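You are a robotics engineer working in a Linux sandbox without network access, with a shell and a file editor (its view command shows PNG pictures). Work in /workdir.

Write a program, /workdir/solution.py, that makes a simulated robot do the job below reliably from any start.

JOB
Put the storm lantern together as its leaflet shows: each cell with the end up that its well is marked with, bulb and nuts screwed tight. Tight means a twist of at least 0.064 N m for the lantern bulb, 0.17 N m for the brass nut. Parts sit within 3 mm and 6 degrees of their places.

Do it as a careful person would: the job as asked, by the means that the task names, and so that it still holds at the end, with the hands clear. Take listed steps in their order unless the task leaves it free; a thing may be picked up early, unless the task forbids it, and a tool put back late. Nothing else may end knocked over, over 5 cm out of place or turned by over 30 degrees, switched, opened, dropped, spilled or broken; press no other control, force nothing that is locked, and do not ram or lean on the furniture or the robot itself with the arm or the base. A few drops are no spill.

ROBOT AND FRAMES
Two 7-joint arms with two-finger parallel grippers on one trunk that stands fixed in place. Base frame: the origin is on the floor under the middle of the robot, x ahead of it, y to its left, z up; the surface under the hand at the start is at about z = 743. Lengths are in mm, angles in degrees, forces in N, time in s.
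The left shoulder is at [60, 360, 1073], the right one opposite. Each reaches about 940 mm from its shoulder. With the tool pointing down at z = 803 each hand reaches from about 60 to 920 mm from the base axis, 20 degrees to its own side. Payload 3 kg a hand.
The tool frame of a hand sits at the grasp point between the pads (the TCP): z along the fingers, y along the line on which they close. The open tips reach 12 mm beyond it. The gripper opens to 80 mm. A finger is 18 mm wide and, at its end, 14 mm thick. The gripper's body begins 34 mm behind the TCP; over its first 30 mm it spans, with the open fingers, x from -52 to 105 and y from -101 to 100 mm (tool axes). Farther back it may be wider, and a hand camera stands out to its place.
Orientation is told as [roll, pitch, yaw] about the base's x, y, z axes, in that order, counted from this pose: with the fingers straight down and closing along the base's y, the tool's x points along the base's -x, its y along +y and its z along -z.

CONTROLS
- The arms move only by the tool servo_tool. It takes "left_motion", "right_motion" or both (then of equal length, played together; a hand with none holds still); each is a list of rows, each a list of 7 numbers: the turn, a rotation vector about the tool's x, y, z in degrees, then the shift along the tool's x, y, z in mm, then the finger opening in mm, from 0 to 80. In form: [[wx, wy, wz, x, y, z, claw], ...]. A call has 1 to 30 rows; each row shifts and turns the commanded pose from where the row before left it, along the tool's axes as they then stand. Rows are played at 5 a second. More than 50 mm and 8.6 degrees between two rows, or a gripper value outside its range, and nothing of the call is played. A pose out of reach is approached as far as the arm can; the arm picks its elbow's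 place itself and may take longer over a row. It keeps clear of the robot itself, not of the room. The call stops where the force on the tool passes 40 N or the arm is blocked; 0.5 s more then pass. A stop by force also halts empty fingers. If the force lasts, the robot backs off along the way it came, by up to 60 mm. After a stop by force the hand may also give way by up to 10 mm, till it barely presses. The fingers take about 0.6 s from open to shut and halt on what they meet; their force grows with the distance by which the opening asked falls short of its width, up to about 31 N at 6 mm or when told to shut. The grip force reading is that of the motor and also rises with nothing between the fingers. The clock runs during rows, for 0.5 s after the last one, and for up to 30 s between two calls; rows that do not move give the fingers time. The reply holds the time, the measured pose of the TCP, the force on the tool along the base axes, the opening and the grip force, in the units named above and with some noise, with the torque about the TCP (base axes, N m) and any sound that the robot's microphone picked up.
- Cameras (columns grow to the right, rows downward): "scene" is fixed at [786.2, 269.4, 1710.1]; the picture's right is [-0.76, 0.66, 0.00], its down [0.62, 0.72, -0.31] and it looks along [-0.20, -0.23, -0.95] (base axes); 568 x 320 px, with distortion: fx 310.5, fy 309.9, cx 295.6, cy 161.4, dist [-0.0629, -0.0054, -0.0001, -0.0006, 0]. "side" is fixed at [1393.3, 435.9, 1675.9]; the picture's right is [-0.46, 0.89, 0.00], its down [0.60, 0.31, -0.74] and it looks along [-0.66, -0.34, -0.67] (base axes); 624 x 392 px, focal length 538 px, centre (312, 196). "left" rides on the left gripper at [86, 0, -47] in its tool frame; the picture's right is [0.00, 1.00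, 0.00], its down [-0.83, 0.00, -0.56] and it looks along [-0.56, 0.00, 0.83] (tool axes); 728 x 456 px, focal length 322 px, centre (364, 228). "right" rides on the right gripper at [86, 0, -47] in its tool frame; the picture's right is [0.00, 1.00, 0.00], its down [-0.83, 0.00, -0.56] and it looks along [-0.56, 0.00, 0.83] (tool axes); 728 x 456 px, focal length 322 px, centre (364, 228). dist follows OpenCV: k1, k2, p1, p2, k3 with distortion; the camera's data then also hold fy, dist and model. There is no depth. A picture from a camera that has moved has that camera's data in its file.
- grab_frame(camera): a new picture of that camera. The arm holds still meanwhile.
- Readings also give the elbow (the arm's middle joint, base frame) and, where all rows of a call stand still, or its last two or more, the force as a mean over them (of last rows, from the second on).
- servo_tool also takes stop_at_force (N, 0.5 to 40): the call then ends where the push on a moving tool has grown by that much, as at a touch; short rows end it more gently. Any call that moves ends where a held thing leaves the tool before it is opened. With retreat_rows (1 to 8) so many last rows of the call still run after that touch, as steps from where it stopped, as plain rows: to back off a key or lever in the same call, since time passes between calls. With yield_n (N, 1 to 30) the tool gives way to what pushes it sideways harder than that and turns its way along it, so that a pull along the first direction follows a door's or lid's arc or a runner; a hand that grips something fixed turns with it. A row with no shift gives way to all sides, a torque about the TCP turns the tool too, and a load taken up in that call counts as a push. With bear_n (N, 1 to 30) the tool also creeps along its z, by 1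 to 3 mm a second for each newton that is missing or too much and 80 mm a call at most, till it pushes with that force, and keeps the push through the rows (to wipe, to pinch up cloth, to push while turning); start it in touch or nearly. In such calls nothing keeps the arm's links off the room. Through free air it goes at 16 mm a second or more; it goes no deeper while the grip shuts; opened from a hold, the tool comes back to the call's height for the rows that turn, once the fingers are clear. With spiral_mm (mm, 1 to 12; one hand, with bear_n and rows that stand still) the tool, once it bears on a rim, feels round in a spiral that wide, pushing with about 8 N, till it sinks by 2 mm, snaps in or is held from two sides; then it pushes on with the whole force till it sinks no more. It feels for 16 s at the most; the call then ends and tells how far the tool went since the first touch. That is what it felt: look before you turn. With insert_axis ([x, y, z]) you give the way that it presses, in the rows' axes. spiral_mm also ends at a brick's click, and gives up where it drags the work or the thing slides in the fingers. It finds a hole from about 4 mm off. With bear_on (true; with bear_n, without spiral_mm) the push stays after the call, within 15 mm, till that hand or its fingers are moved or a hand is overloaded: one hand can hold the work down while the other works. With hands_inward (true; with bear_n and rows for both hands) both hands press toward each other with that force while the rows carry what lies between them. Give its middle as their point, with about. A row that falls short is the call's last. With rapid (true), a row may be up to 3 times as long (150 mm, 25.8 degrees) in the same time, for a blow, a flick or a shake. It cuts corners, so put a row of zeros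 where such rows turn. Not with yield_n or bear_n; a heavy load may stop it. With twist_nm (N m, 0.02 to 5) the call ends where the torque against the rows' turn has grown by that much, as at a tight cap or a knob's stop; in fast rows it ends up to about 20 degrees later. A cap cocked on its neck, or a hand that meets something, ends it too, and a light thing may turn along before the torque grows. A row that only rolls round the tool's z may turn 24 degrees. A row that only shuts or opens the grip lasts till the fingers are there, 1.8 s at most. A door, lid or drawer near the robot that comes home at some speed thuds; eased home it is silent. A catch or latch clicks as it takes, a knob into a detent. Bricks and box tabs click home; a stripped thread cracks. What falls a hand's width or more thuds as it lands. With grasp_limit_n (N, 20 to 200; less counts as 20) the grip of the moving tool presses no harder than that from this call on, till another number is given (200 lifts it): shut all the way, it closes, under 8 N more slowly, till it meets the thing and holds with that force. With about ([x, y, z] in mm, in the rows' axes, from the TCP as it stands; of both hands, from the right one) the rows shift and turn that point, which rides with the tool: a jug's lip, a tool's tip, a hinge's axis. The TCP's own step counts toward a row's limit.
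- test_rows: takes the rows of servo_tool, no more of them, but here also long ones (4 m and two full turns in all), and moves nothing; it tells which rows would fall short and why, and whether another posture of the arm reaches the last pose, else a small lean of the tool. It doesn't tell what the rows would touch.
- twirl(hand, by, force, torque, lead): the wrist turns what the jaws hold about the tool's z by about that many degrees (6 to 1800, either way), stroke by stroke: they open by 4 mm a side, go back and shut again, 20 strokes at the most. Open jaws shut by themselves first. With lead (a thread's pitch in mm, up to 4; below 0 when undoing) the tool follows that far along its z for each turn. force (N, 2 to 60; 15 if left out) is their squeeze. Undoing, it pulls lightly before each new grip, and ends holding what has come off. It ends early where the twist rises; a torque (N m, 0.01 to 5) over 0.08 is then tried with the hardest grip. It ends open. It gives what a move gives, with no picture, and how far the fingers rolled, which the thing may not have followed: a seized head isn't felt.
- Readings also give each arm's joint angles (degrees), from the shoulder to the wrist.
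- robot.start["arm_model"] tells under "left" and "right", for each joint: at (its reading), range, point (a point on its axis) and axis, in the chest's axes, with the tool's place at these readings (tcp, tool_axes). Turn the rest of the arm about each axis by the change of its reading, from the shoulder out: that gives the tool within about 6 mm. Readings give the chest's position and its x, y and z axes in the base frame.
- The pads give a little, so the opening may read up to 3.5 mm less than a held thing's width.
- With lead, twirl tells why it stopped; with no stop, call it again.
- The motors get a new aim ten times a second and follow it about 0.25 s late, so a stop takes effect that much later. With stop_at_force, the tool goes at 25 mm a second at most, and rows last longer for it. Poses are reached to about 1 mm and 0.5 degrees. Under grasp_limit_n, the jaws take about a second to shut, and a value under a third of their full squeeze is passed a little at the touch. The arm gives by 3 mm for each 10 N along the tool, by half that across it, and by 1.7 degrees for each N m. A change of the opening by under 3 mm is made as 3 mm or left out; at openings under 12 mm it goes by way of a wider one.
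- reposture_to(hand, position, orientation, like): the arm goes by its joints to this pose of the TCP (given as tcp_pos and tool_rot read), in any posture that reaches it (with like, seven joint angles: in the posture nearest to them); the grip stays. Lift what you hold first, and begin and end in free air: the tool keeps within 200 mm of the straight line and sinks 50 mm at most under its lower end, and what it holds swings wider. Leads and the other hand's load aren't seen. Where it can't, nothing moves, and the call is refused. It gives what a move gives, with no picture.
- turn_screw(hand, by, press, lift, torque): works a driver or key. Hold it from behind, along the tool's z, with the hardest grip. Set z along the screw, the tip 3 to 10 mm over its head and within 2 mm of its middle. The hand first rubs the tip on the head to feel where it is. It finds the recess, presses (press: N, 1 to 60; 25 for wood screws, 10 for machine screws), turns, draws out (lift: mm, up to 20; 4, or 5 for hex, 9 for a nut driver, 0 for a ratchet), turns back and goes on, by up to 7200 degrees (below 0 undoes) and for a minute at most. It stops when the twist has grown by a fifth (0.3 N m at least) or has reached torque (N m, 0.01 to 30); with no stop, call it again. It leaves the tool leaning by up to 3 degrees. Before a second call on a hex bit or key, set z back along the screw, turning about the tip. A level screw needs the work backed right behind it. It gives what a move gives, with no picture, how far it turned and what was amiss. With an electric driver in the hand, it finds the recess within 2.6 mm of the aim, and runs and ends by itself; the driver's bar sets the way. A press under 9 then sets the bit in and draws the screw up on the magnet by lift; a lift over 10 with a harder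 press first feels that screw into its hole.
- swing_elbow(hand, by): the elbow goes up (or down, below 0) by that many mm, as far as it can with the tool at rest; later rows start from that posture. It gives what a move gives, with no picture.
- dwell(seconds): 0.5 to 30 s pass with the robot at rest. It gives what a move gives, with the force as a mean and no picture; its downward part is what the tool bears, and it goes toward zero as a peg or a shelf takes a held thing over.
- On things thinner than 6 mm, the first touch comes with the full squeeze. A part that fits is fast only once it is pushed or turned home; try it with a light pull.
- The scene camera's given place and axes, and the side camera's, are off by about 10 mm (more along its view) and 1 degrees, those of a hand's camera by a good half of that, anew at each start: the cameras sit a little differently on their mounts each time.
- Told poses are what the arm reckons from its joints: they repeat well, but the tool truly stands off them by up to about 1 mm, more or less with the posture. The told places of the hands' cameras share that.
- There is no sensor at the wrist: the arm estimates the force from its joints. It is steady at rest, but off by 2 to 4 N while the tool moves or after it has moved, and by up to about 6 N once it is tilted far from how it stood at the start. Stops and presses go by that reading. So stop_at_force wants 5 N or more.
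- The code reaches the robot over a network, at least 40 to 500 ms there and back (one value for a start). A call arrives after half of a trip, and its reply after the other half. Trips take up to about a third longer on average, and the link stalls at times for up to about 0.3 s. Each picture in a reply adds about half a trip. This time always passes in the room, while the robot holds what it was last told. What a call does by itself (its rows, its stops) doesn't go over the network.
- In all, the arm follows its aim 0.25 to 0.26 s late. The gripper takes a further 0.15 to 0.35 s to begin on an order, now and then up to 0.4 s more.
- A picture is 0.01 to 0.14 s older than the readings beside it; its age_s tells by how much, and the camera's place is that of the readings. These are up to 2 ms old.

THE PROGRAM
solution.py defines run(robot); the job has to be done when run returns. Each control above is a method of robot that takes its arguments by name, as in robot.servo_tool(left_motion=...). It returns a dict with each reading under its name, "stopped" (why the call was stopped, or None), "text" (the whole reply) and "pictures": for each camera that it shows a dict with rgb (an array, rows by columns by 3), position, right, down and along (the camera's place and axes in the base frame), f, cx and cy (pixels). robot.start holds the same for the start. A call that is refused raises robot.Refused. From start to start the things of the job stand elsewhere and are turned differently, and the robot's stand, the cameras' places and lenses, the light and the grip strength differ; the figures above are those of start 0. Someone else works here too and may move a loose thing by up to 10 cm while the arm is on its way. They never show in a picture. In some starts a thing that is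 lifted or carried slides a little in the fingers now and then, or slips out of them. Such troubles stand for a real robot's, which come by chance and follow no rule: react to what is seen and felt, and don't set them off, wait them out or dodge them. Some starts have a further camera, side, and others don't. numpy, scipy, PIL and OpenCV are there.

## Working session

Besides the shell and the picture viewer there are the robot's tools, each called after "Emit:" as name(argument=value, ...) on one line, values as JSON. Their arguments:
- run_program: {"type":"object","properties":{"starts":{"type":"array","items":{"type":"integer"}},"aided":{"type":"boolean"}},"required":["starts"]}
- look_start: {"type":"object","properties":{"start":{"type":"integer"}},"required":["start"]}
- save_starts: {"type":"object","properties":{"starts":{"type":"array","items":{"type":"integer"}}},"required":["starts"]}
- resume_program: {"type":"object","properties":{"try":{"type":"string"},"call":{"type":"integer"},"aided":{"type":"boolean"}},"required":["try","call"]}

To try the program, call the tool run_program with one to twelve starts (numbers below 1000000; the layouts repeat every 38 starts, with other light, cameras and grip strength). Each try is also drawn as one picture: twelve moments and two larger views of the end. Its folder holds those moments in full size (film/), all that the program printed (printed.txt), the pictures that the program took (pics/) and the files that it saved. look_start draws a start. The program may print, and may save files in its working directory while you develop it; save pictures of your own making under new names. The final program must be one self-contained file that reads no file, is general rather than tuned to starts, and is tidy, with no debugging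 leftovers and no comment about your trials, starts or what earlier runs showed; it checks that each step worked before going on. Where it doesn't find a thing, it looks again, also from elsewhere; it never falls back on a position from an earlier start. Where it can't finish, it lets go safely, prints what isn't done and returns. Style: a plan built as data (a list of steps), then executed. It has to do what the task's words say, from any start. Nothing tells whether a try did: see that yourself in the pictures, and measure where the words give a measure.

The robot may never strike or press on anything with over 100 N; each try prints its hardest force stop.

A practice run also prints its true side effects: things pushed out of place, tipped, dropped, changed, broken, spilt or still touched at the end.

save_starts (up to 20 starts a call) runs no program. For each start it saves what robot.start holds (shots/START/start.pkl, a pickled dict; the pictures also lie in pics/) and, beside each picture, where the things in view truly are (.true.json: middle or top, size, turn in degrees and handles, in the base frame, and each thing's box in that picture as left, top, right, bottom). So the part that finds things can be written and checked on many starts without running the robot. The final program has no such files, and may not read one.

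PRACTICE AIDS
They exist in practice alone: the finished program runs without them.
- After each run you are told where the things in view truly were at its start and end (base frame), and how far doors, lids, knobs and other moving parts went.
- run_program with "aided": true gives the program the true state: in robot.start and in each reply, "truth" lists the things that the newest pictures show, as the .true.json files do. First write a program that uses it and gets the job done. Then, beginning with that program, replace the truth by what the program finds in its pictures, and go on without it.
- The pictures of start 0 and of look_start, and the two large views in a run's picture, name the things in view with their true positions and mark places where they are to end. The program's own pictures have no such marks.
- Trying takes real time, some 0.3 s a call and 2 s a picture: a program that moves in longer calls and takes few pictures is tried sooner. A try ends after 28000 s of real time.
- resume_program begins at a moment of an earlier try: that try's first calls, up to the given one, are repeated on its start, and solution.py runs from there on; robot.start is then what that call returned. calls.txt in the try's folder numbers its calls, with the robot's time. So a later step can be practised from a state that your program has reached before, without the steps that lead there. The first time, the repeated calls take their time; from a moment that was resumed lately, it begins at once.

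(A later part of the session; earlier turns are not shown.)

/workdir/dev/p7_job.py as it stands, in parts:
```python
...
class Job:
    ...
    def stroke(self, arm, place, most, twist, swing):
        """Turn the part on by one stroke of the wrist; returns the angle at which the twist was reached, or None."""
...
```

View /tmp/a.png

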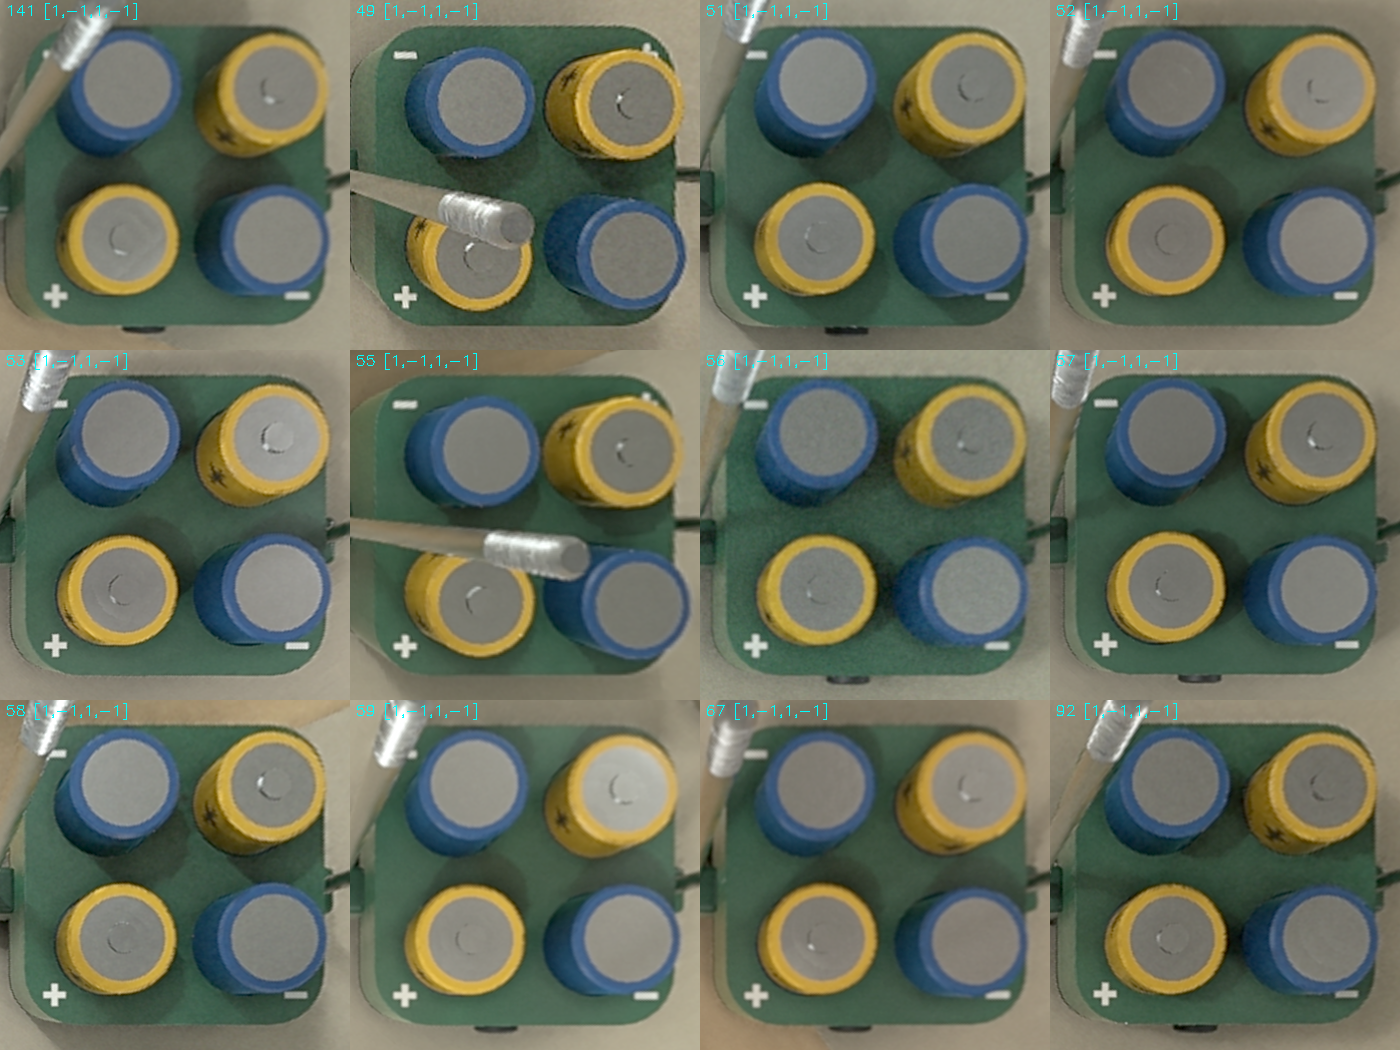

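```bash
cd /workdir/runs; for s in 51 141 56 55; do echo == $s; sed -n '/run the first nut down/,$p' 044_start$s/log.txt | grep -E "STEP|stroke|inspect" | awk '/stroke/{ if ($0 ~ /turns [56789]\.[0-9]/ && $0 !~ /turns 5\.[0-6]/) print; next} {print}' | sed -E 's/^[0-9]+ #[0-9]+ //; s/ k[0-9]+ call.*//' | cut -c1-125; done
```

```text
== 51
STEP run the first nut down
stroke 110 109 lvl 0.40 slack 0.00 end -0.13 turns 5.75 [ 2.00e-02 -7.00e-02  2.15e+01] [ 1.6 -1.1  1.9] 23.8 
stroke 71 71 lvl 0.40 slack -0.12 end -0.08 turns 5.95 [ 0.87  0.07 20.6 ] [1.8 0.2 1.7] 23.8 
inspect brass nut 0.71 -0.35 1.0
STEP set the second nut on its rod
STEP run the second nut down
stroke 110 110 lvl 0.40 slack 0.08 end 0.01 turns 5.75 [-0.21  0.21 21.65] [-0.4 -1.1 -0.7] 24.0 
stroke 70 70 lvl 0.40 slack 0.01 end 0.01 turns 5.95 [ 0.14 -0.39 21.55] [-2.8  2.  -1. ] 24.0 
inspect brass nut 0.61 0.57 1.0
STEP screw the second nut tight
stroke 110 42* lvl 0.40 slack -0.05 end -0.08 turns 6.07 [-0.2   0.73 20.75] [0.4 0.6 3.5] 24.0 
stroke 110 19* lvl 0.40 slack -0.08 end -0.10 turns 6.12 [-0.06 -0.28 20.95] [ 1.6 -1.3  1.2] 23.5 
stroke 110 20* lvl 0.40 slack -0.11 end -0.15 turns 6.18 [ 0.18  0.1  20.65] [1.8 0.7 2.2] 23.5 
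stroke 110 5* lvl 0.40 slack -0.14 end -0.08 turns 6.19 [ 0.3   0.29 21.05] [ 1.4 -1.9  2.9] 24.0 
stroke 110 20* lvl 0.40 slack -0.09 end -0.15 turns 6.24 [-0.25 -0.15 21.05] [1.  1.  1.2] 23.5 
stroke 110 20* lvl 0.40 slack -0.16 end -0.01 turns 6.30 [-0.03 -0.14 20.95] [ 1.9 -1.   0. ] 23.5 
stroke 109 0* lvl 0.40 slack -0.22 end -0.13 turns 6.30 [ 0.18  0.1  20.85] [ 0.4 -0.8  3.2] 24.0 
stroke 108 -0* lvl 0.40 slack -0.27 end -0.06 turns 6.30 [ 1.000e-02 -0.000e+00  2.085e+01] [ 2.3 -2.6  2.1] 24.0 
stroke 80 0* lvl 0.19 slack -0.14 end -0.06 turns 6.30 [ 1.000e-02 -0.000e+00  2.085e+01] [1.6 0.1 3.6] 24.0 
inspect brass nut 0.66 -0.34 0.84
STEP screw the first nut tight
stroke 110 0* lvl 0.40 slack -0.28 end -0.18 turns 5.95 [-0.2  -0.16 21.76] [ 3.2 -0.2  2.1] 24.0 
stroke 110 4* lvl 0.40 slack -0.17 end -0.44 turns 5.96 [ 0.11  0.43 20.76] [ 2.8 -1.   1. ] 24.0 
stroke 80 0* lvl 0.19 slack -0.23 end -0.18 turns 5.96 [ 2.000e-02 -2.000e-01  2.076e+01] [ 2.5 -0.5  1.2] 24.0 
inspect brass nut 0.7 -0.27 0.89
STEP go over the second nut again
stroke 110 109 lvl 0.40 slack 0.03 end 0.00 turns 6.60 [ 0.15  0.38 21.16] [-2.8 -2.4 -0.7] 23.5 
stroke 110 22* lvl 0.40 slack -0.15 end 0.10 turns 6.66 [ 0.13 -0.1  20.96] [-1.1 -3.1 -1.5] 23.8 
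stroke 103 103 lvl 0.40 slack 0.04 end 0.01 turns 6.95 [-0.43  0.27 21.46] [ 0.2 -1.4 -1.4] 24.0 
stroke 80 -0* lvl 0.19 slack -0.01 end 0.03 turns 6.95 [ 0.31 -0.81 21.26] [-0.3  0.3 -1.6] 24.0 
inspect brass nut 0.62 0.07 0.94
== 141
STEP run the first nut down
stroke 110 110 lvl 0.40 slack 0.19 end 0.08 turns 5.76 [ 0.29  0.68 20.87] [1.1 3.2 0.1] 23.7 
stroke 70 70 lvl 0.40 slack 0.02 end -0.02 turns 5.95 [ 1.44 -0.27 20.97] [ 4.1 -2.5  0.3] 23.9 
inspect brass nut 0.74 0.16 0.89
STEP set the second nut on its rod
STEP run the second nut down
stroke 110 110 lvl 0.40 slack -0.02 end -0.18 turns 5.75 [ 0.17  0.27 21.25] [ 0.2 -0.5  0. ] 23.9 
stroke 71 70 lvl 0.40 slack -0.15 end -0.16 turns 5.95 [ 0.23 -0.18 21.05] [1.7 0.  0.2] 23.7 
inspect brass nut 0.66 0.16 1.0
STEP screw the second nut tight
stroke 110 39* lvl 0.40 slack 0.05 end -0.09 turns 6.06 [-0.26 -0.55 21.55] [ 0.1  0.4 -0.6] 23.7 
stroke 110 109 lvl 0.40 slack 0.07 end -0.23 turns 6.36 [ 0.26  0.34 21.36] [-1.1 -1.3 -0.4] 23.9 
stroke 87 86 lvl 0.40 slack 0.05 end -0.26 turns 6.60 [ 0.11 -0.13 20.96] [ 1.2 -0.7 -0.3] 24.2 
stroke 80 13* lvl 0.19 slack 0.00 end 0.05 turns 6.63 [ 0.17  0.06 20.86] [1.5 0.2 0.3] 23.7 
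inspect brass nut 0.61 -0.07 0.89
STEP screw the first nut tight
stroke 110 27* lvl 0.40 slack -0.06 end -0.10 turns 6.02 [ 0.75 -0.3  21.34] [-0.2 -1.3  0.1] 23.7 
stroke 110 6* lvl 0.40 slack -0.11 end -0.39 turns 6.04 [-0.19 -0.2  21.84] [-0.5 -1.1  1. ] 23.9 
stroke 110 1* lvl 0.40 slack -0.44 end -0.27 turns 6.04 [ 0.15  0.22 20.65] [ 1.1 -1.3  0. ] 23.9 
stroke 80 0* lvl 0.19 slack -0.22 end -0.22 turns 6.04 [ 0.09  0.03 20.64] [-0.3 -1.2  0.3] 23.9 
inspect brass nut 0.72 -0.22 0.84
STEP go over the second nut again
stroke 110 15* lvl 0.40 slack -0.11 end -0.11 turns 6.68 [ 0.43 -0.52 21.39] [ 2.3 -0.3  0.3] 23.7 
stroke 110 15* lvl 0.40 slack -0.21 end -0.13 turns 6.72 [ 0.05  0.   21.49] [ 0.6 -1.3  0.7] 23.7 
stroke 80 1* lvl 0.19 slack -0.16 end 0.06 turns 6.72 [-0.07 -0.06 21.49] [ 0.7 -0.4  0.8] 24.2 
inspect brass nut 0.64 -0.1 0.95
== 56
STEP run the first nut down
stroke 110 110 lvl 0.40 slack -0.19 end -0.18 turns 5.76 [ 0.07  0.29 21.69] [-3.1 -0.5  0.3] 23.8 
stroke 70 70 lvl 0.40 slack -0.12 end -0.15 turns 5.95 [ 0.09 -0.12 21.59] [-1.  -0.2  0.9] 23.4 
inspect brass nut 0.66 -0.09 0.61
STEP set the second nut on its rod
STEP run the second nut down
stroke 110 109 lvl 0.40 slack 0.01 end 0.13 turns 5.75 [-0.06 -0.07 20.77] [-0.4  1.2 -3. ] 24.1 
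stroke 71 71 lvl 0.40 slack 0.10 end 0.02 turns 5.95 [ 0.04 -0.09 20.97] [0.4 0.7 1.4] 23.8 
inspect brass nut 0.62 -0.56 1.0
STEP screw the second nut tight
stroke 110 109 lvl 0.40 slack 0.10 end -0.13 turns 6.25 [ 0.11 -0.44 20.97] [-0.4  3.1  1.1] 24.1 
stroke 110 110 lvl 0.40 slack 0.09 end -0.12 turns 6.56 [-0.13  0.17 20.78] [ 0.2  2.1 -0.5] 23.8 
stroke 15 15 lvl 0.40 slack -0.02 end -0.19 turns 6.60 [-0.88  0.03 21.27] [ 0.3 -2.1  0.8] 23.8 
stroke 80 46* lvl 0.19 slack 0.01 end 0.09 turns 6.73 [-0.13  0.17 20.98] [ 0.4  1.9 -0.4] 23.8 
inspect brass nut 0.66 -0.36 0.94
STEP screw the first nut tight
stroke 110 1* lvl 0.40 slack -0.30 end -0.19 turns 5.95 [-2.600e-01  2.000e-02  2.121e+01] [-0.3 -0.8 -0.3] 24.1 
stroke 110 20* lvl 0.40 slack -0.25 end -0.10 turns 6.01 [ 0.1  -0.   21.21] [-0.4  0.   2.3] 23.8 
stroke 110 3* lvl 0.40 slack -0.18 end -0.20 turns 6.02 [-0.000e+00  2.000e-02  2.101e+01] [-2.2  0.   1.9] 24.1 
stroke 110 -0* lvl 0.40 slack -0.26 end -0.09 turns 6.02 [-0.1   0.04 21.01] [-1.2  0.1  1.8] 23.8 
stroke 80 0* lvl 0.19 slack -0.10 end -0.10 turns 6.02 [-0.000e+00  2.000e-02  2.101e+01] [-1.1 -0.2  1.7] 23.8 
inspect brass nut 0.69 0.09 0.95
STEP go over the second nut again
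stroke 110 18* lvl 0.40 slack -0.05 end 0.00 turns 6.78 [-0.8   0.31 20.93] [-1.4  1.  -0.1] 23.8 
stroke 110 109 lvl 0.40 slack 0.07 end -0.11 turns 7.08 [ 0.1  -0.2  20.83] [1.  1.8 0.5] 23.8 
stroke 107 108 lvl 0.40 slack -0.03 end -0.10 turns 7.38 [ 0.1  -0.2  20.83] [0.7 0.8 0.8] 23.8 
stroke 80 48* lvl 0.19 slack 0.10 end 0.07 turns 7.51 [-0.08  0.35 20.53] [0.8 2.4 0.8] 23.8 
inspect brass nut 0.64 -0.57 0.94
== 55
STEP run the first nut down
stroke 110 110 lvl 0.40 slack 0.23 end -0.06 turns 5.76 [-0.15  0.2  21.6 ] [ 1.4 -0.5  0.8] 23.6 
stroke 70 71 lvl 0.40 slack -0.03 end -0.00 turns 5.95 [ 0.12 -0.23 20.9 ] [0.8 0.2 1.5] 24.1 
inspect brass nut 0.72 -0.64 1.0
STEP set the second nut on its rod
STEP run the second nut down
stroke 110 110 lvl 0.40 slack -0.16 end -0.26 turns 5.76 [-0.03  0.17 20.9 ] [-1.9 -1.7 -0.4] 24.1 
stroke 70 70 lvl 0.40 slack -0.10 end -0.27 turns 5.95 [-2.00e-02 -1.40e-01  2.07e+01] [-3.9 -0.5 -1. ] 23.8 
inspect brass nut 0.62 -0.66 1.0
STEP screw the second nut tight
stroke 110 3* lvl 0.40 slack -0.43 end -0.43 turns 5.96 [-0.53  0.07 21.19] [-3.4 -2.  -0.3] 24.1 
stroke 110 16* lvl 0.40 slack -0.15 end -0.44 turns 6.00 [-0.16 -0.13 21.19] [-3.2  0.6  1.6] 24.0 
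stroke 110 5* lvl 0.40 slack -0.35 end -0.45 turns 6.02 [-2.000e-02  4.000e-02  2.119e+01] [-5.5 -1.7 -1.5] 23.6 
stroke 110 5* lvl 0.40 slack -0.24 end -0.24 turns 6.03 [-1.000e-02  2.600e-01  2.129e+01] [-2.5 -0.5  0.6] 23.6 
stroke 80 12* lvl 0.19 slack -0.36 end -0.10 turns 6.07 [-0.17 -0.13 21.29] [-2.7  0.3 -1.3] 23.6 
inspect brass nut 0.77 -1.02 1.0
STEP screw the first nut tight
stroke 110 34* lvl 0.40 slack 0.02 end 0.11 turns 6.04 [ 0.03  0.26 21.2 ] [ 1.9 -1.9  0.9] 23.6 
stroke 110 2* lvl 0.40 slack -0.05 end 0.06 turns 6.05 [-0.09 -0.04 21.1 ] [ 1.1 -1.1  0.3] 23.6 
stroke 110 63* lvl 0.40 slack 0.18 end 0.05 turns 6.22 [-0.41 -0.83 21.4 ] [ 1.9 -2.1  1.8] 23.6 
stroke 110 2* lvl 0.40 slack -0.08 end 0.18 turns 6.23 [ 0.12  0.48 21.2 ] [ 1.1 -1.5  1.7] 23.6 
stroke 110 35* lvl 0.40 slack 0.21 end 0.03 turns 6.33 [-0.21 -0.53 21.3 ] [ 1.6 -0.9  0.7] 23.6 
stroke 98 5* lvl 0.40 slack 0.14 end 0.04 turns 6.34 [ 0.22  0.52 21.11] [ 1.5 -0.9  2. ] 23.6 
stroke 94 6* lvl 0.40 slack 0.24 end 0.08 turns 6.36 [-1.00e-02  5.40e-01  2.12e+01] [ 1.2 -0.5  2.6] 23.6 
stroke 80 3* lvl 0.19 slack 0.15 end 0.32 turns 6.37 [-0.07  0.18 21.2 ] [ 2.  -2.3  1.5] 23.6 
inspect brass nut 0.75 0.47 0.89
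STEP go over the second nut again
stroke 110 1* lvl 0.40 slack -0.41 end -0.09 turns 6.07 [-0.52 -0.09 21.39] [-1.6 -0.8 -0.2] 24.0 
stroke 110 0* lvl 0.40 slack -0.24 end -0.15 turns 6.07 [-0.11 -0.   21.39] [-4.6  0.3  0. ] 24.0 
stroke 80 2* lvl 0.19 slack -0.14 end -0.02 turns 6.08 [-0.11 -0.   21.49] [-2.3 -1.9  0.2] 23.6 
inspect brass nut 0.72 -0.6 0.95
```

```bash
cd /workdir/dev; for f in t6 t7 t8 t9; do echo "## $f"; cat $f.py; done; ls -d ../runs/*/ | sed 's/.*runs.//' | cut -d_ -f1 | uniq -c | awk '{printf "%s:%s ",$2,$1}'; grep -l "' nut', " ../runs/*/log.txt | xargs grep -c "stroke.*' nut'" | grep -v ":0"
```

```text
## t6
def run(robot):
    b=Bench(robot); _B[:]=[b]
    try:
        RESTORE(b,'/workdir/runs/024_start3/k11.pkl'); job=Job(b); h=job.hands
        place=build_plan(b.marks)[11].place; seat=job.seat(place)
        a=min(b.arms,key=lambda a:distance(a.tool,seat)); a.aim=a.tool; a.opening=a.width
        import re
        def tr(s):
            t=a.reply['text']; a.look(); print('%.1f'%a.reply['t'],s,P(inverse(seat)@a.tool),a.force,[(int(t['yaw']),int(t['centre'][2])) for t in _VIEWS[-1]['truth'] or [] if t['name'] in('lantern base','lantern bulb') and t['centre'][2]>800],re.findall('heard.*',t) or '',(a.reply['stopped'] or '')[11:18])
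        across = seat @ downward(180 if seat[:3, 0] @ a.tool[:3, 0] > 0 else 0)
        for k,(tw,sp) in enumerate([(0.2,21)]*9+[(0.15,4)]*3+[(0.18,4),(0.2,4),(0.25,4),(0.3,4),(0.35,4),(0.4,4),(0.5,4)]):
            a.follow([moved(across @ turn(-52 * Z), (48+max(0,8.4-.8*k)) * Z)],swing=8 if k==0 or k>8 else 22) if k==0 or k>8 else (a.play([[0,0,-21.,0,0,0,a.opening]]*5), setattr(a,'aim',a.tool), a.follow([moved(across @ turn(-52 * Z), (48+max(0,8.4-.8*k)) * Z)]))
            a.opening=0.
            a.play([[0.]*7]+[[0,0,sp,0,0,0,0]]*(105//sp),twist_nm=tw); tr('tw %.2f sp %d'%(tw,sp))
            a.aim=a.tool; a.grip(38)
    except Exception: print(_tb.format_exc()[-700:])
    finally: SAVE()
## t7
def run(robot):
    b=Bench(robot); _B[:]=[b]; a=b.arms[0]
    try:
        a.follow([at_height(a.aim,1150)])
        for goal in (shift(700,200,1100)@downward(0),shift(700,200,1100)@downward(100),shift(700,200,1100)@downward(-120),shift(680,180,1100)@downward(-120),shift(350,100,1100)@downward(-40),shift(800,0,1100)@downward(-40,20),shift(330,400,1250)@downward(0),shift(480,80,1080)@turn(-90*Z)@turn(90*Y)@turn(180*Z),shift(330,400,1250)@downward(0),shift(330,400,1100)@downward(0),shift(860,300,1050)@downward(0,20)):
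            q0=a.joints; t0=a.reply['t']; q1=a.posture(goal)
            if q1 is None: print('none'); continue
            pts=np.array([a.forward(q0+s*(q1-q0))[0][:3,3] for s in np.linspace(0,1,21)])
            try: a.reposture(goal)
            except robot.Refused as e: print('refused',e)
            print('dt %.2f dq %.0f len %.0f off %.0f sink %.0f'%(a.reply['t']-t0,np.abs(q1-q0).max(),np.linalg.norm(np.diff(pts,axis=0),axis=1).sum(),max(segment_gap(pts[0],pts[-1]+.01,p[None]) for p in pts),min(pts[0,2],pts[-1,2])-pts[:,2].min()),'err',(a.tool-goal)[:3,3].round(1),turn_between(a.tool,goal).round(1),(a.joints-q1).round(1),(q1-q0).round())
        print(a.reply['text'].split('chest axes')[1][50:])
    except Exception: print(_tb.format_exc()[-700:])
## t8
def run(robot):
    b=Bench(robot); _B[:]=[b]
    try:
        RESTORE(b,'/workdir/runs/031_start13/k06.pkl'); job=Job(b); h=job.hands
        a=b.arms[0]; print(P(a.tool),a.joints,a.width); a.opening=0.
        place=build_plan(b.marks)[6].place; hold,w=place.straight_holds()[0]
        a.held=[p for p in b.parts if p.kind.name=='cell' and not p.placed][0]; a.hold=hold
        _,spin,drop=h.planner.seating(a,hold,w,place)
        goal=b.raised(a,moved(job.seat(place)@turn(spin*Z),86*Z)@inverse(hold)); end=a.posture(goal)
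        way=b.crossing(a,a.joints,end); print(P(goal)); [print(q.round()) for q in way]
        q0=a.joints; q1=way[1] if np.abs(way[1]-q0).max()>.5 else way[2]
        for s in np.linspace(0,1,9): print(P(a.forward(q0+s*(q1-q0))[0]))
        for s in (1,.75,.5,.25,.1):
            q=q0+s*(q1-q0); t=a.forward(q)[0]
            try:
                a.take(robot.reposture_to(hand='left',position=t[:3,3].tolist(),orientation=told_angles(t),like=q.tolist())); print(s,'ok',a.joints,a.reply['text'][-300:]); break
            except robot.Refused as e: print(s,e)
    except Exception: print(_tb.format_exc()[-700:])
## t9
def yaws(a):
    a.look(); return [int(t['yaw']) for t in _VIEWS[-1]['truth'] if t['name'] in('brass nut','lantern base')]
def exp(job,place):
    arm=job.reach(place); thread, seat = place.thread, job.seat(place)
    across = seat @ downward(180 if seat[:3, 0] @ arm.tool[:3, 0] > 0 else 0)
    def go(h,by,tw,sw):
        start = moved(across @ turn(-by / 2 * Z), (.5+h) * Z)
        arm.grip(32); arm.move(arm.aim @ turn(turn_between(arm.aim, start)[2] * Z), start); arm.grip(0); a=arm.torque@arm.tool[:3,2]; w=arm.width
        st=arm.follow([start@turn(by*Z)],swing=sw,twist_nm=tw)
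        return '%.0f%s(%.2f>%.2f w%.1f)%s'%(turn_between(start,arm.tool)[2],'*' if st else '',a,arm.torque@arm.tool[:3,2],w,yaws(arm)[:2])
    print(21,[go(21,110,.9,2) for _ in range(3)])
    print(18,[go(18,64,.9,2) for _ in range(3)])
    print(15,[go(15,44,.9,2) for _ in range(3)])
    print('15 fast',[go(15,44,.9,8) for _ in range(2)])
    print('15 slow',[go(15,44,.9,.7) for _ in range(2)])
    print('15 thr',[go(15,44,t,2) for t in (.3,.4,.5,.6)])
    arm.grip(32); arm.move(moved(across,22*Z)); arm.grip(0); z=arm.tool[2,3]; print(arm.force)
    for k in range(5):
        arm.play([[0.]*6+[0.]]*3,bear_n=30); print(round(arm.tool[2,3]-z,1),arm.force,arm.reply['stopped'])
        if arm.tool[2,3]-z<-6: break
    arm.grip(32)
    raise SystemExit
Job.tighten=exp
RESUME('034_start1',18)
003:1 004:1 005:1 006:1 007:2 008:12 009:2 010:1 011:1 012:1 013:1 014:1 015:1 016:1 017:1 018:1 019:1 020:1 021:1 022:12 023:1 024:12 025:1 026:1 027:1 028:1 029:1 030:1 031:4 032:1 033:12 034:12 035:1 036:1 037:1 038:12 039:1 040:12 041:1 042:1 043:12 044:12 ../runs/034_start1/log.txt:17
../runs/034_start12/log.txt:38
../runs/034_start14/log.txt:19
../runs/034_start15/log.txt:10
../runs/034_start16/log.txt:12
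../runs/034_start17/log.txt:19
../runs/034_start19/log.txt:17
../runs/034_start20/log.txt:19
../runs/034_start21/log.txt:16
../runs/034_start22/log.txt:16
../runs/034_start25/log.txt:61
../runs/034_start3/log.txt:13
../runs/038_start26/log.txt:15
../runs/038_start28/log.txt:19
../runs/038_start30/log.txt:19
../runs/038_start33/log.txt:16
../runs/038_start35/log.txt:23
../runs/038_start36/log.txt:24
../runs/038_start37/log.txt:22
../runs/038_start38/log.txt:21
../runs/038_start65/log.txt:18
../runs/038_start69/log.txt:14
```

```bash
cd /workdir/dev; wc -l *.py; grep -n "def stroke" -A70 p6_hands.py | head -220
```

```text
    39 L.py
    41 ba.py
    36 collect.py
    61 dbg.py
     1 deep.py
    37 dims.py
    80 dry.py
     7 ds.py
    16 e1.py
    39 e2.py
    20 e3.py
    28 e4.py
    46 lib0.py
    26 makes.py
    16 mock.py
    15 p0_head.py
    80 p1_geom.py
   175 p2_find.py
   160 p2_parts.py
   110 p2_shapes.py
   123 p2_view.py
   257 p3_arm.py
   318 p4_bench.py
   325 p5_plan.py
   191 p6_hands.py
   368 p7_job.py
    31 p8_run.py
    12 plot.py
    15 res.py
     6 st.py
    10 t1.py
     3 t10.py
    16 t11.py
    12 t2.py
    21 t3.py
    11 t4.py
    10 t5.py
    17 t6.py
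    13 t7.py
    18 t8.py
    24 t9.py
    17 t_survey.py
    24 view.py
  2875 total
```

```bash
cd /workdir; ls runs | tail -30; grep -h "stroke" runs/038_start26/log.txt | tail -80 | cut -c1-220
```

```text
040_start70
040_start72
040_start73
040_start99
041_start45
042_start45
043_start102
043_start103
043_start107
043_start39
043_start46
043_start48
043_start50
043_start54
043_start63
043_start76
043_start81
043_start83
044_start141
044_start49
044_start51
044_start52
044_start53
044_start55
044_start56
044_start57
044_start58
044_start59
044_start67
044_start92
864 #122 stroke 104 104 lvl 0.25 slack -0.01 end 0.08 turns 0.29 [ 3.000e-02 -1.000e-01  5.569e+01] [-1.7 -0.7  0.1] 28.8 
870 #122 stroke 104 104 lvl 0.25 slack -0.01 end 0.12 turns 0.58 [ 1.500e-01 -2.000e-02  5.489e+01] [-0.5  1.1  0.7] 28.8 
877 #122 stroke 104 104 lvl 0.25 slack -0.04 end -0.04 turns 0.87 [ 0.22  0.27 53.89] [-0.7  0.5  0.7] 28.8 
884 #122 stroke 104 104 lvl 0.25 slack -0.05 end 0.08 turns 1.16 [ 0.13 -0.12 53.59] [-1.6 -0.6 -0.4] 28.8 
892 #122 stroke 104 104 lvl 0.25 slack 0.01 end -0.00 turns 1.45 [-0.4   0.22 52.39] [-1.2  0.6 -1.1] 28.8 
899 #122 stroke 104 104 lvl 0.25 slack -0.01 end 0.11 turns 1.74 [-0.08 -0.17 51.79] [-0.9 -0.9  1.1] 28.8 
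906 #122 stroke 104 104 lvl 0.25 slack -0.04 end 0.02 turns 2.03 [ 4.000e-02 -9.000e-02  5.049e+01] [-0.1  0.  -0.3] 28.8 
912 #122 stroke 104 104 lvl 0.25 slack -0.21 end -0.02 turns 2.32 [-1.000e-02  1.300e-01  4.989e+01] [-0.5  0.4 -0.2] 28.8 
918 #122 stroke 28 28 lvl 0.25 slack -0.01 end 0.03 turns 2.39 [-0.37 -0.51 49.29] [-1.7  0.7 -1.4] 28.8 
928 #123 stroke 104 104 lvl 0.19 slack -0.11 end 0.07 turns 2.68 [ 4.000e-02 -9.000e-02  4.909e+01] [-2.   0.   0.2] 28.8 [('base', 103.0, 829.0, 0), ('bulb', -124.0, 851.0, 0)]
939 #124 stroke 104 82* lvl 0.19 slack -0.05 end 0.03 turns 2.91 [-0.5   0.66 48.29] [-3.3 -0.4  0.2] 28.8 [('base', 103.0, 829.0, 0), ('bulb', 158.0, 850.0, 0)]
944 #125 stroke 104 3* lvl 0.19 slack -0.07 end 0.22 turns 2.92 [-0.63 -0.75 48.19] [-0.2  0.   0.8] 28.8 [('base', 103.0, 829.0, 0), ('bulb', 158.0, 850.0, 0)]
950 #126 stroke 104 4* lvl 0.19 slack -0.11 end 0.00 turns 2.93 [ 0.26  0.37 48.59] [-1.8  0.8  1.2] 28.8 [('base', 103.0, 829.0, 0), ('bulb', 158.0, 850.0, 0)]
955 #127 stroke 80 4* lvl 0.16 slack -0.01 end 0.02 turns 2.94 [ 0.09  0.1  47.69] [-1.2  0.6  0.5] 28.8 [('base', 103.0, 829.0, 0), ('bulb', 158.0, 850.0, 0)]
1114 #149 stroke 128 128 lvl 0.46 slack -0.10 end -0.12 turns 0.36 [-0.54  1.2  26.92] [-2.5 -3.8  0.1] 23.7 
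1124 #149 stroke 128 128 lvl 0.46 slack -0.01 end -0.09 turns 0.71 [2.000e-02 9.700e-01 2.592e+01] [-2.3 -1.1  0.6] 24.0 
1133 #149 stroke 128 128 lvl 0.46 slack -0.13 end -0.20 turns 1.07 [-0.14  0.7  25.32] [-2.1  1.4 -0.6] 24.3 
1143 #149 stroke 128 128 lvl 0.46 slack -0.04 end -0.15 turns 1.42 [ 0.16  0.22 26.02] [0.4 0.8 0.9] 24.0 
1151 #149 stroke 128 128 lvl 0.46 slack -0.20 end -0.28 turns 1.78 [ 0.08  0.76 25.22] [ 1.4 -2.7 -1. ] 23.7 
1158 #149 stroke 128 128 lvl 0.46 slack -0.19 end -0.07 turns 2.14 [-0.18  0.51 24.82] [ 0.9 -3.3 -0.9] 24.0 
1166 #149 stroke 128 128 lvl 0.46 slack -0.09 end -0.08 turns 2.49 [ 0.28  0.3  24.92] [-3.4 -2.4 -0.7] 24.3 
1175 #149 stroke 128 129 lvl 0.46 slack -0.06 end 0.02 turns 2.85 [-0.33  0.75 24.02] [-2.1  1.2 -1. ] 24.0 
1183 #149 stroke 128 128 lvl 0.46 slack 0.02 end -0.12 turns 3.20 [ 0.08  0.76 24.22] [-2.3 -0.4 -1.4] 23.7 
1193 #149 stroke 128 128 lvl 0.46 slack -0.02 end -0.07 turns 3.56 [ 1.05 -0.39 23.02] [ 1.4  2.6 -0.7] 24.0 
1202 #149 stroke 128 128 lvl 0.46 slack 0.01 end -0.31 turns 3.92 [ 0.89  0.26 23.32] [ 2.6  1.4 -0.6] 24.3 
1211 #149 stroke 128 129 lvl 0.46 slack -0.16 end -0.19 turns 4.27 [ 0.89  0.67 22.82] [-0.1  4.1 -0.7] 23.7 
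1221 #149 stroke 128 128 lvl 0.46 slack 0.15 end 0.05 turns 4.63 [ 0.75  0.5  22.72] [-0.9  3.  -1.1] 24.0 
1230 #149 stroke 128 128 lvl 0.46 slack 0.01 end -0.05 turns 4.99 [ 1.27  0.07 21.63] [-1.7  5.4  0.3] 24.3 
1238 #149 stroke 128 128 lvl 0.46 slack -0.17 end -0.04 turns 5.34 [ 0.91 -0.15 22.02] [-2.2  4.5  0.2] 23.7 
1246 #149 stroke 40 40 lvl 0.46 slack -0.07 end -0.07 turns 5.45 [ 1.7  -0.74 20.03] [2.5 2.5 0. ] 23.7 
1261 #150 stroke 110 109 lvl 0.40 slack 0.03 end -0.06 turns 5.75 [ 1.57  0.93 20.43] [-2.2  1.4 -0.7] 24.3 [('base', 102.0, 829.0, 0), ('bulb', 156.0, 850.0, 0), (' nut', -29.0, 906.0, 0)]
1272 #151 stroke 71 71 lvl 0.40 slack -0.10 end -0.16 turns 5.95 [ 1.54  0.32 20.63] [-1.7  3.3 -1.3] 23.7 [('base', 102.0, 829.0, 0), ('bulb', 156.0, 850.0, 0), (' nut', -99.0, 906.0, 0)]
1328 #158 stroke 128 128 lvl 0.46 slack 0.13 end 0.15 turns 0.36 [-0.06 -0.6  26.5 ] [-1.2 -0.2  1. ] 24.0 
1336 #158 stroke 128 128 lvl 0.46 slack 0.03 end 0.09 turns 0.71 [-0.11 -0.8  27.2 ] [0.7 3.9 0.2] 24.0 
1345 #158 stroke 128 128 lvl 0.46 slack 0.03 end 0.14 turns 1.07 [-0.04 -0.5  25.8 ] [-1.1  0.4  1.2] 24.0 
1353 #158 stroke 128 128 lvl 0.46 slack -0.14 end -0.01 turns 1.42 [-0.39 -0.22 25.5 ] [-3.3 -2.1  0.2] 23.7 
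1361 #158 stroke 128 128 lvl 0.46 slack 0.02 end 0.13 turns 1.78 [-0.21 -0.36 25.2 ] [-0.7 -0.1  1.2] 24.0 
1368 #158 stroke 128 128 lvl 0.46 slack 0.14 end -0.10 turns 2.14 [-0.12 -0.38 25.1 ] [-4.7 -3.6  2.3] 24.3 
1376 #158 stroke 128 128 lvl 0.46 slack 0.01 end 0.05 turns 2.49 [-0.56 -0.08 25.3 ] [1.6 0.7 0.6] 23.7 
1384 #158 stroke 128 128 lvl 0.46 slack -0.08 end 0.11 turns 2.85 [-0.81  0.18 24.5 ] [-2.1 -2.4  2. ] 23.7 
1392 #158 stroke 128 128 lvl 0.46 slack -0.02 end 0.01 turns 3.21 [-0.93  0.1  24.8 ] [-0.1 -2.6  1.4] 23.7 
1401 #158 stroke 128 129 lvl 0.46 slack 0.18 end 0.08 turns 3.56 [-0.87 -0.11 23.3 ] [ 0.7 -0.8  1. ] 24.3 
1409 #158 stroke 128 128 lvl 0.46 slack 0.02 end -0.08 turns 3.92 [-1.03 -0.38 22.79] [-0.2 -2.2  0.3] 23.7 
1419 #158 stroke 128 128 lvl 0.46 slack -0.03 end 0.16 turns 4.27 [-1.450e+00  2.000e-02  2.269e+01] [-3.4 -2.   2.5] 23.7 
1428 #158 stroke 128 129 lvl 0.46 slack 0.09 end 0.13 turns 4.63 [-0.96 -0.09 22.69] [0.8 0.3 0.2] 24.3 
1438 #158 stroke 128 128 lvl 0.46 slack -0.09 end 0.15 turns 4.99 [-1.66  0.48 21.09] [-2.3 -2.9  0.9] 24.3 
1446 #158 stroke 128 128 lvl 0.46 slack 0.07 end -0.02 turns 5.34 [-1.9  -0.18 20.89] [-1.  -2.9  0.5] 23.7 
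1454 #158 stroke 38 38 lvl 0.46 slack 0.17 end 0.01 turns 5.45 [-1.5   0.24 20.89] [-2.7 -3.1  0.5] 23.7 
1468 #159 stroke 110 110 lvl 0.40 slack 0.09 end -0.09 turns 5.75 [-1.75 -0.42 20.89] [ 0.4 -1.9 -0.1] 24.3 [('base', 101.0, 829.0, 0), ('bulb', 155.0, 850.0, 0), (' nut', -91.0, 906.0, 0), (' nut', -100.0, 906.0, 0)]
1480 #160 stroke 71 70 lvl 0.40 slack 0.00 end -0.11 turns 5.95 [-1.49 -0.17 20.19] [ 1.3 -2.1  0.3] 23.7 [('base', 100.0, 829.0, 0), ('bulb', 155.0, 850.0, 0), (' nut', -160.0, 906.0, 0), (' nut', -100.0, 906.0, 0)]
1513 #165 stroke 110 109 lvl 0.40 slack 0.06 end -0.14 turns 6.25 [ 0.31 -0.84 21.83] [-1.2 -0.2  0.5] 23.7 [('base', 100.0, 829.0, 0), ('bulb', 155.0, 850.0, 0), (' nut', 169.0, 906.0, 0), (' nut', -100.0, 906.0, 0)]
1525 #166 stroke 110 110 lvl 0.40 slack -0.14 end -0.18 turns 6.56 [-0.64  0.05 20.52] [-0.2  0.5  0.9] 24.0 [('base', 100.0, 829.0, 0), ('bulb', 155.0, 850.0, 0), (' nut', 167.0, 906.0, 0), (' nut', -100.0, 906.0, 0)]
1533 #167 stroke 15 14* lvl 0.40 slack -0.02 end -0.02 turns 6.60 [ 0.    0.23 20.53] [-0.6  0.5 -0.5] 23.7 [('base', 100.0, 829.0, 0), ('bulb', 155.0, 850.0, 0), (' nut', 167.0, 906.0, 0), (' nut', -100.0, 906.0, 0)]
1539 #168 stroke 80 15* lvl 0.19 slack 0.05 end 0.00 turns 6.64 [-0.23  0.07 20.93] [0.  0.7 0.6] 23.7 [('base', 100.0, 829.0, 0), ('bulb', 155.0, 850.0, 0), (' nut', 167.0, 906.0, 0), (' nut', -101.0, 906.0, 0)]
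1566 #173 stroke 110 13* lvl 0.40 slack 0.00 end -0.08 turns 5.99 [-0.44  0.12 21.35] [0.1 0.4 0. ] 23.7 [('base', 100.0, 829.0, 0), ('bulb', 155.0, 850.0, 0), (' nut', 167.0, 906.0, 0), (' nut', -103.0, 906.0, 0)]
1572 #174 stroke 110 11* lvl 0.40 slack -0.15 end 0.11 turns 6.02 [-0.44  0.12 21.25] [-0.7  1.8  0.6] 23.7 [('base', 100.0, 829.0, 0), ('bulb', 155.0, 850.0, 0), (' nut', 167.0, 906.0, 0), (' nut', -102.0, 906.0, 0)]
1579 #175 stroke 80 18* lvl 0.19 slack -0.29 end -0.04 turns 6.07 [-0.29  0.4  21.16] [0.3 1.9 0.3] 23.7 [('base', 100.0, 829.0, 0), ('bulb', 155.0, 850.0, 0), (' nut', 167.0, 906.0, 0), (' nut', -104.0, 906.0, 0)]
1620 #180 stroke 110 110 lvl 0.40 slack -0.03 end -0.22 turns 6.94 [-0.56  0.53 21.77] [-1.  -0.8  4. ] 23.7 [('base', 100.0, 829.0, 0), ('bulb', 155.0, 850.0, 0), (' nut', 166.0, 906.0, 0), (' nut', -104.0, 906.0, 0)]
1636 #181 stroke 110 109 lvl 0.40 slack 0.03 end -0.09 turns 7.25 [ 0.3  -0.34 20.37] [-0.4  0.6  0.1] 24.0 [('base', 100.0, 829.0, 0), ('bulb', 155.0, 850.0, 0), (' nut', 165.0, 906.0, 0), (' nut', -104.0, 906.0, 0)]
1645 #182 stroke 15 15 lvl 0.40 slack 0.05 end -0.02 turns 7.29 [-0.27 -0.13 20.67] [-0.6  0.8  1.2] 23.7 [('base', 100.0, 829.0, 0), ('bulb', 155.0, 850.0, 0), (' nut', 165.0, 906.0, 0), (' nut', -104.0, 906.0, 0)]
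1651 #183 stroke 80 1* lvl 0.19 slack -0.14 end -0.03 turns 7.29 [-0.17 -0.15 21.07] [0.1 1.4 1.3] 24.3 [('base', 100.0, 829.0, 0), ('bulb', 155.0, 850.0, 0), (' nut', 165.0, 906.0, 0), (' nut', -104.0, 906.0, 0)]
```

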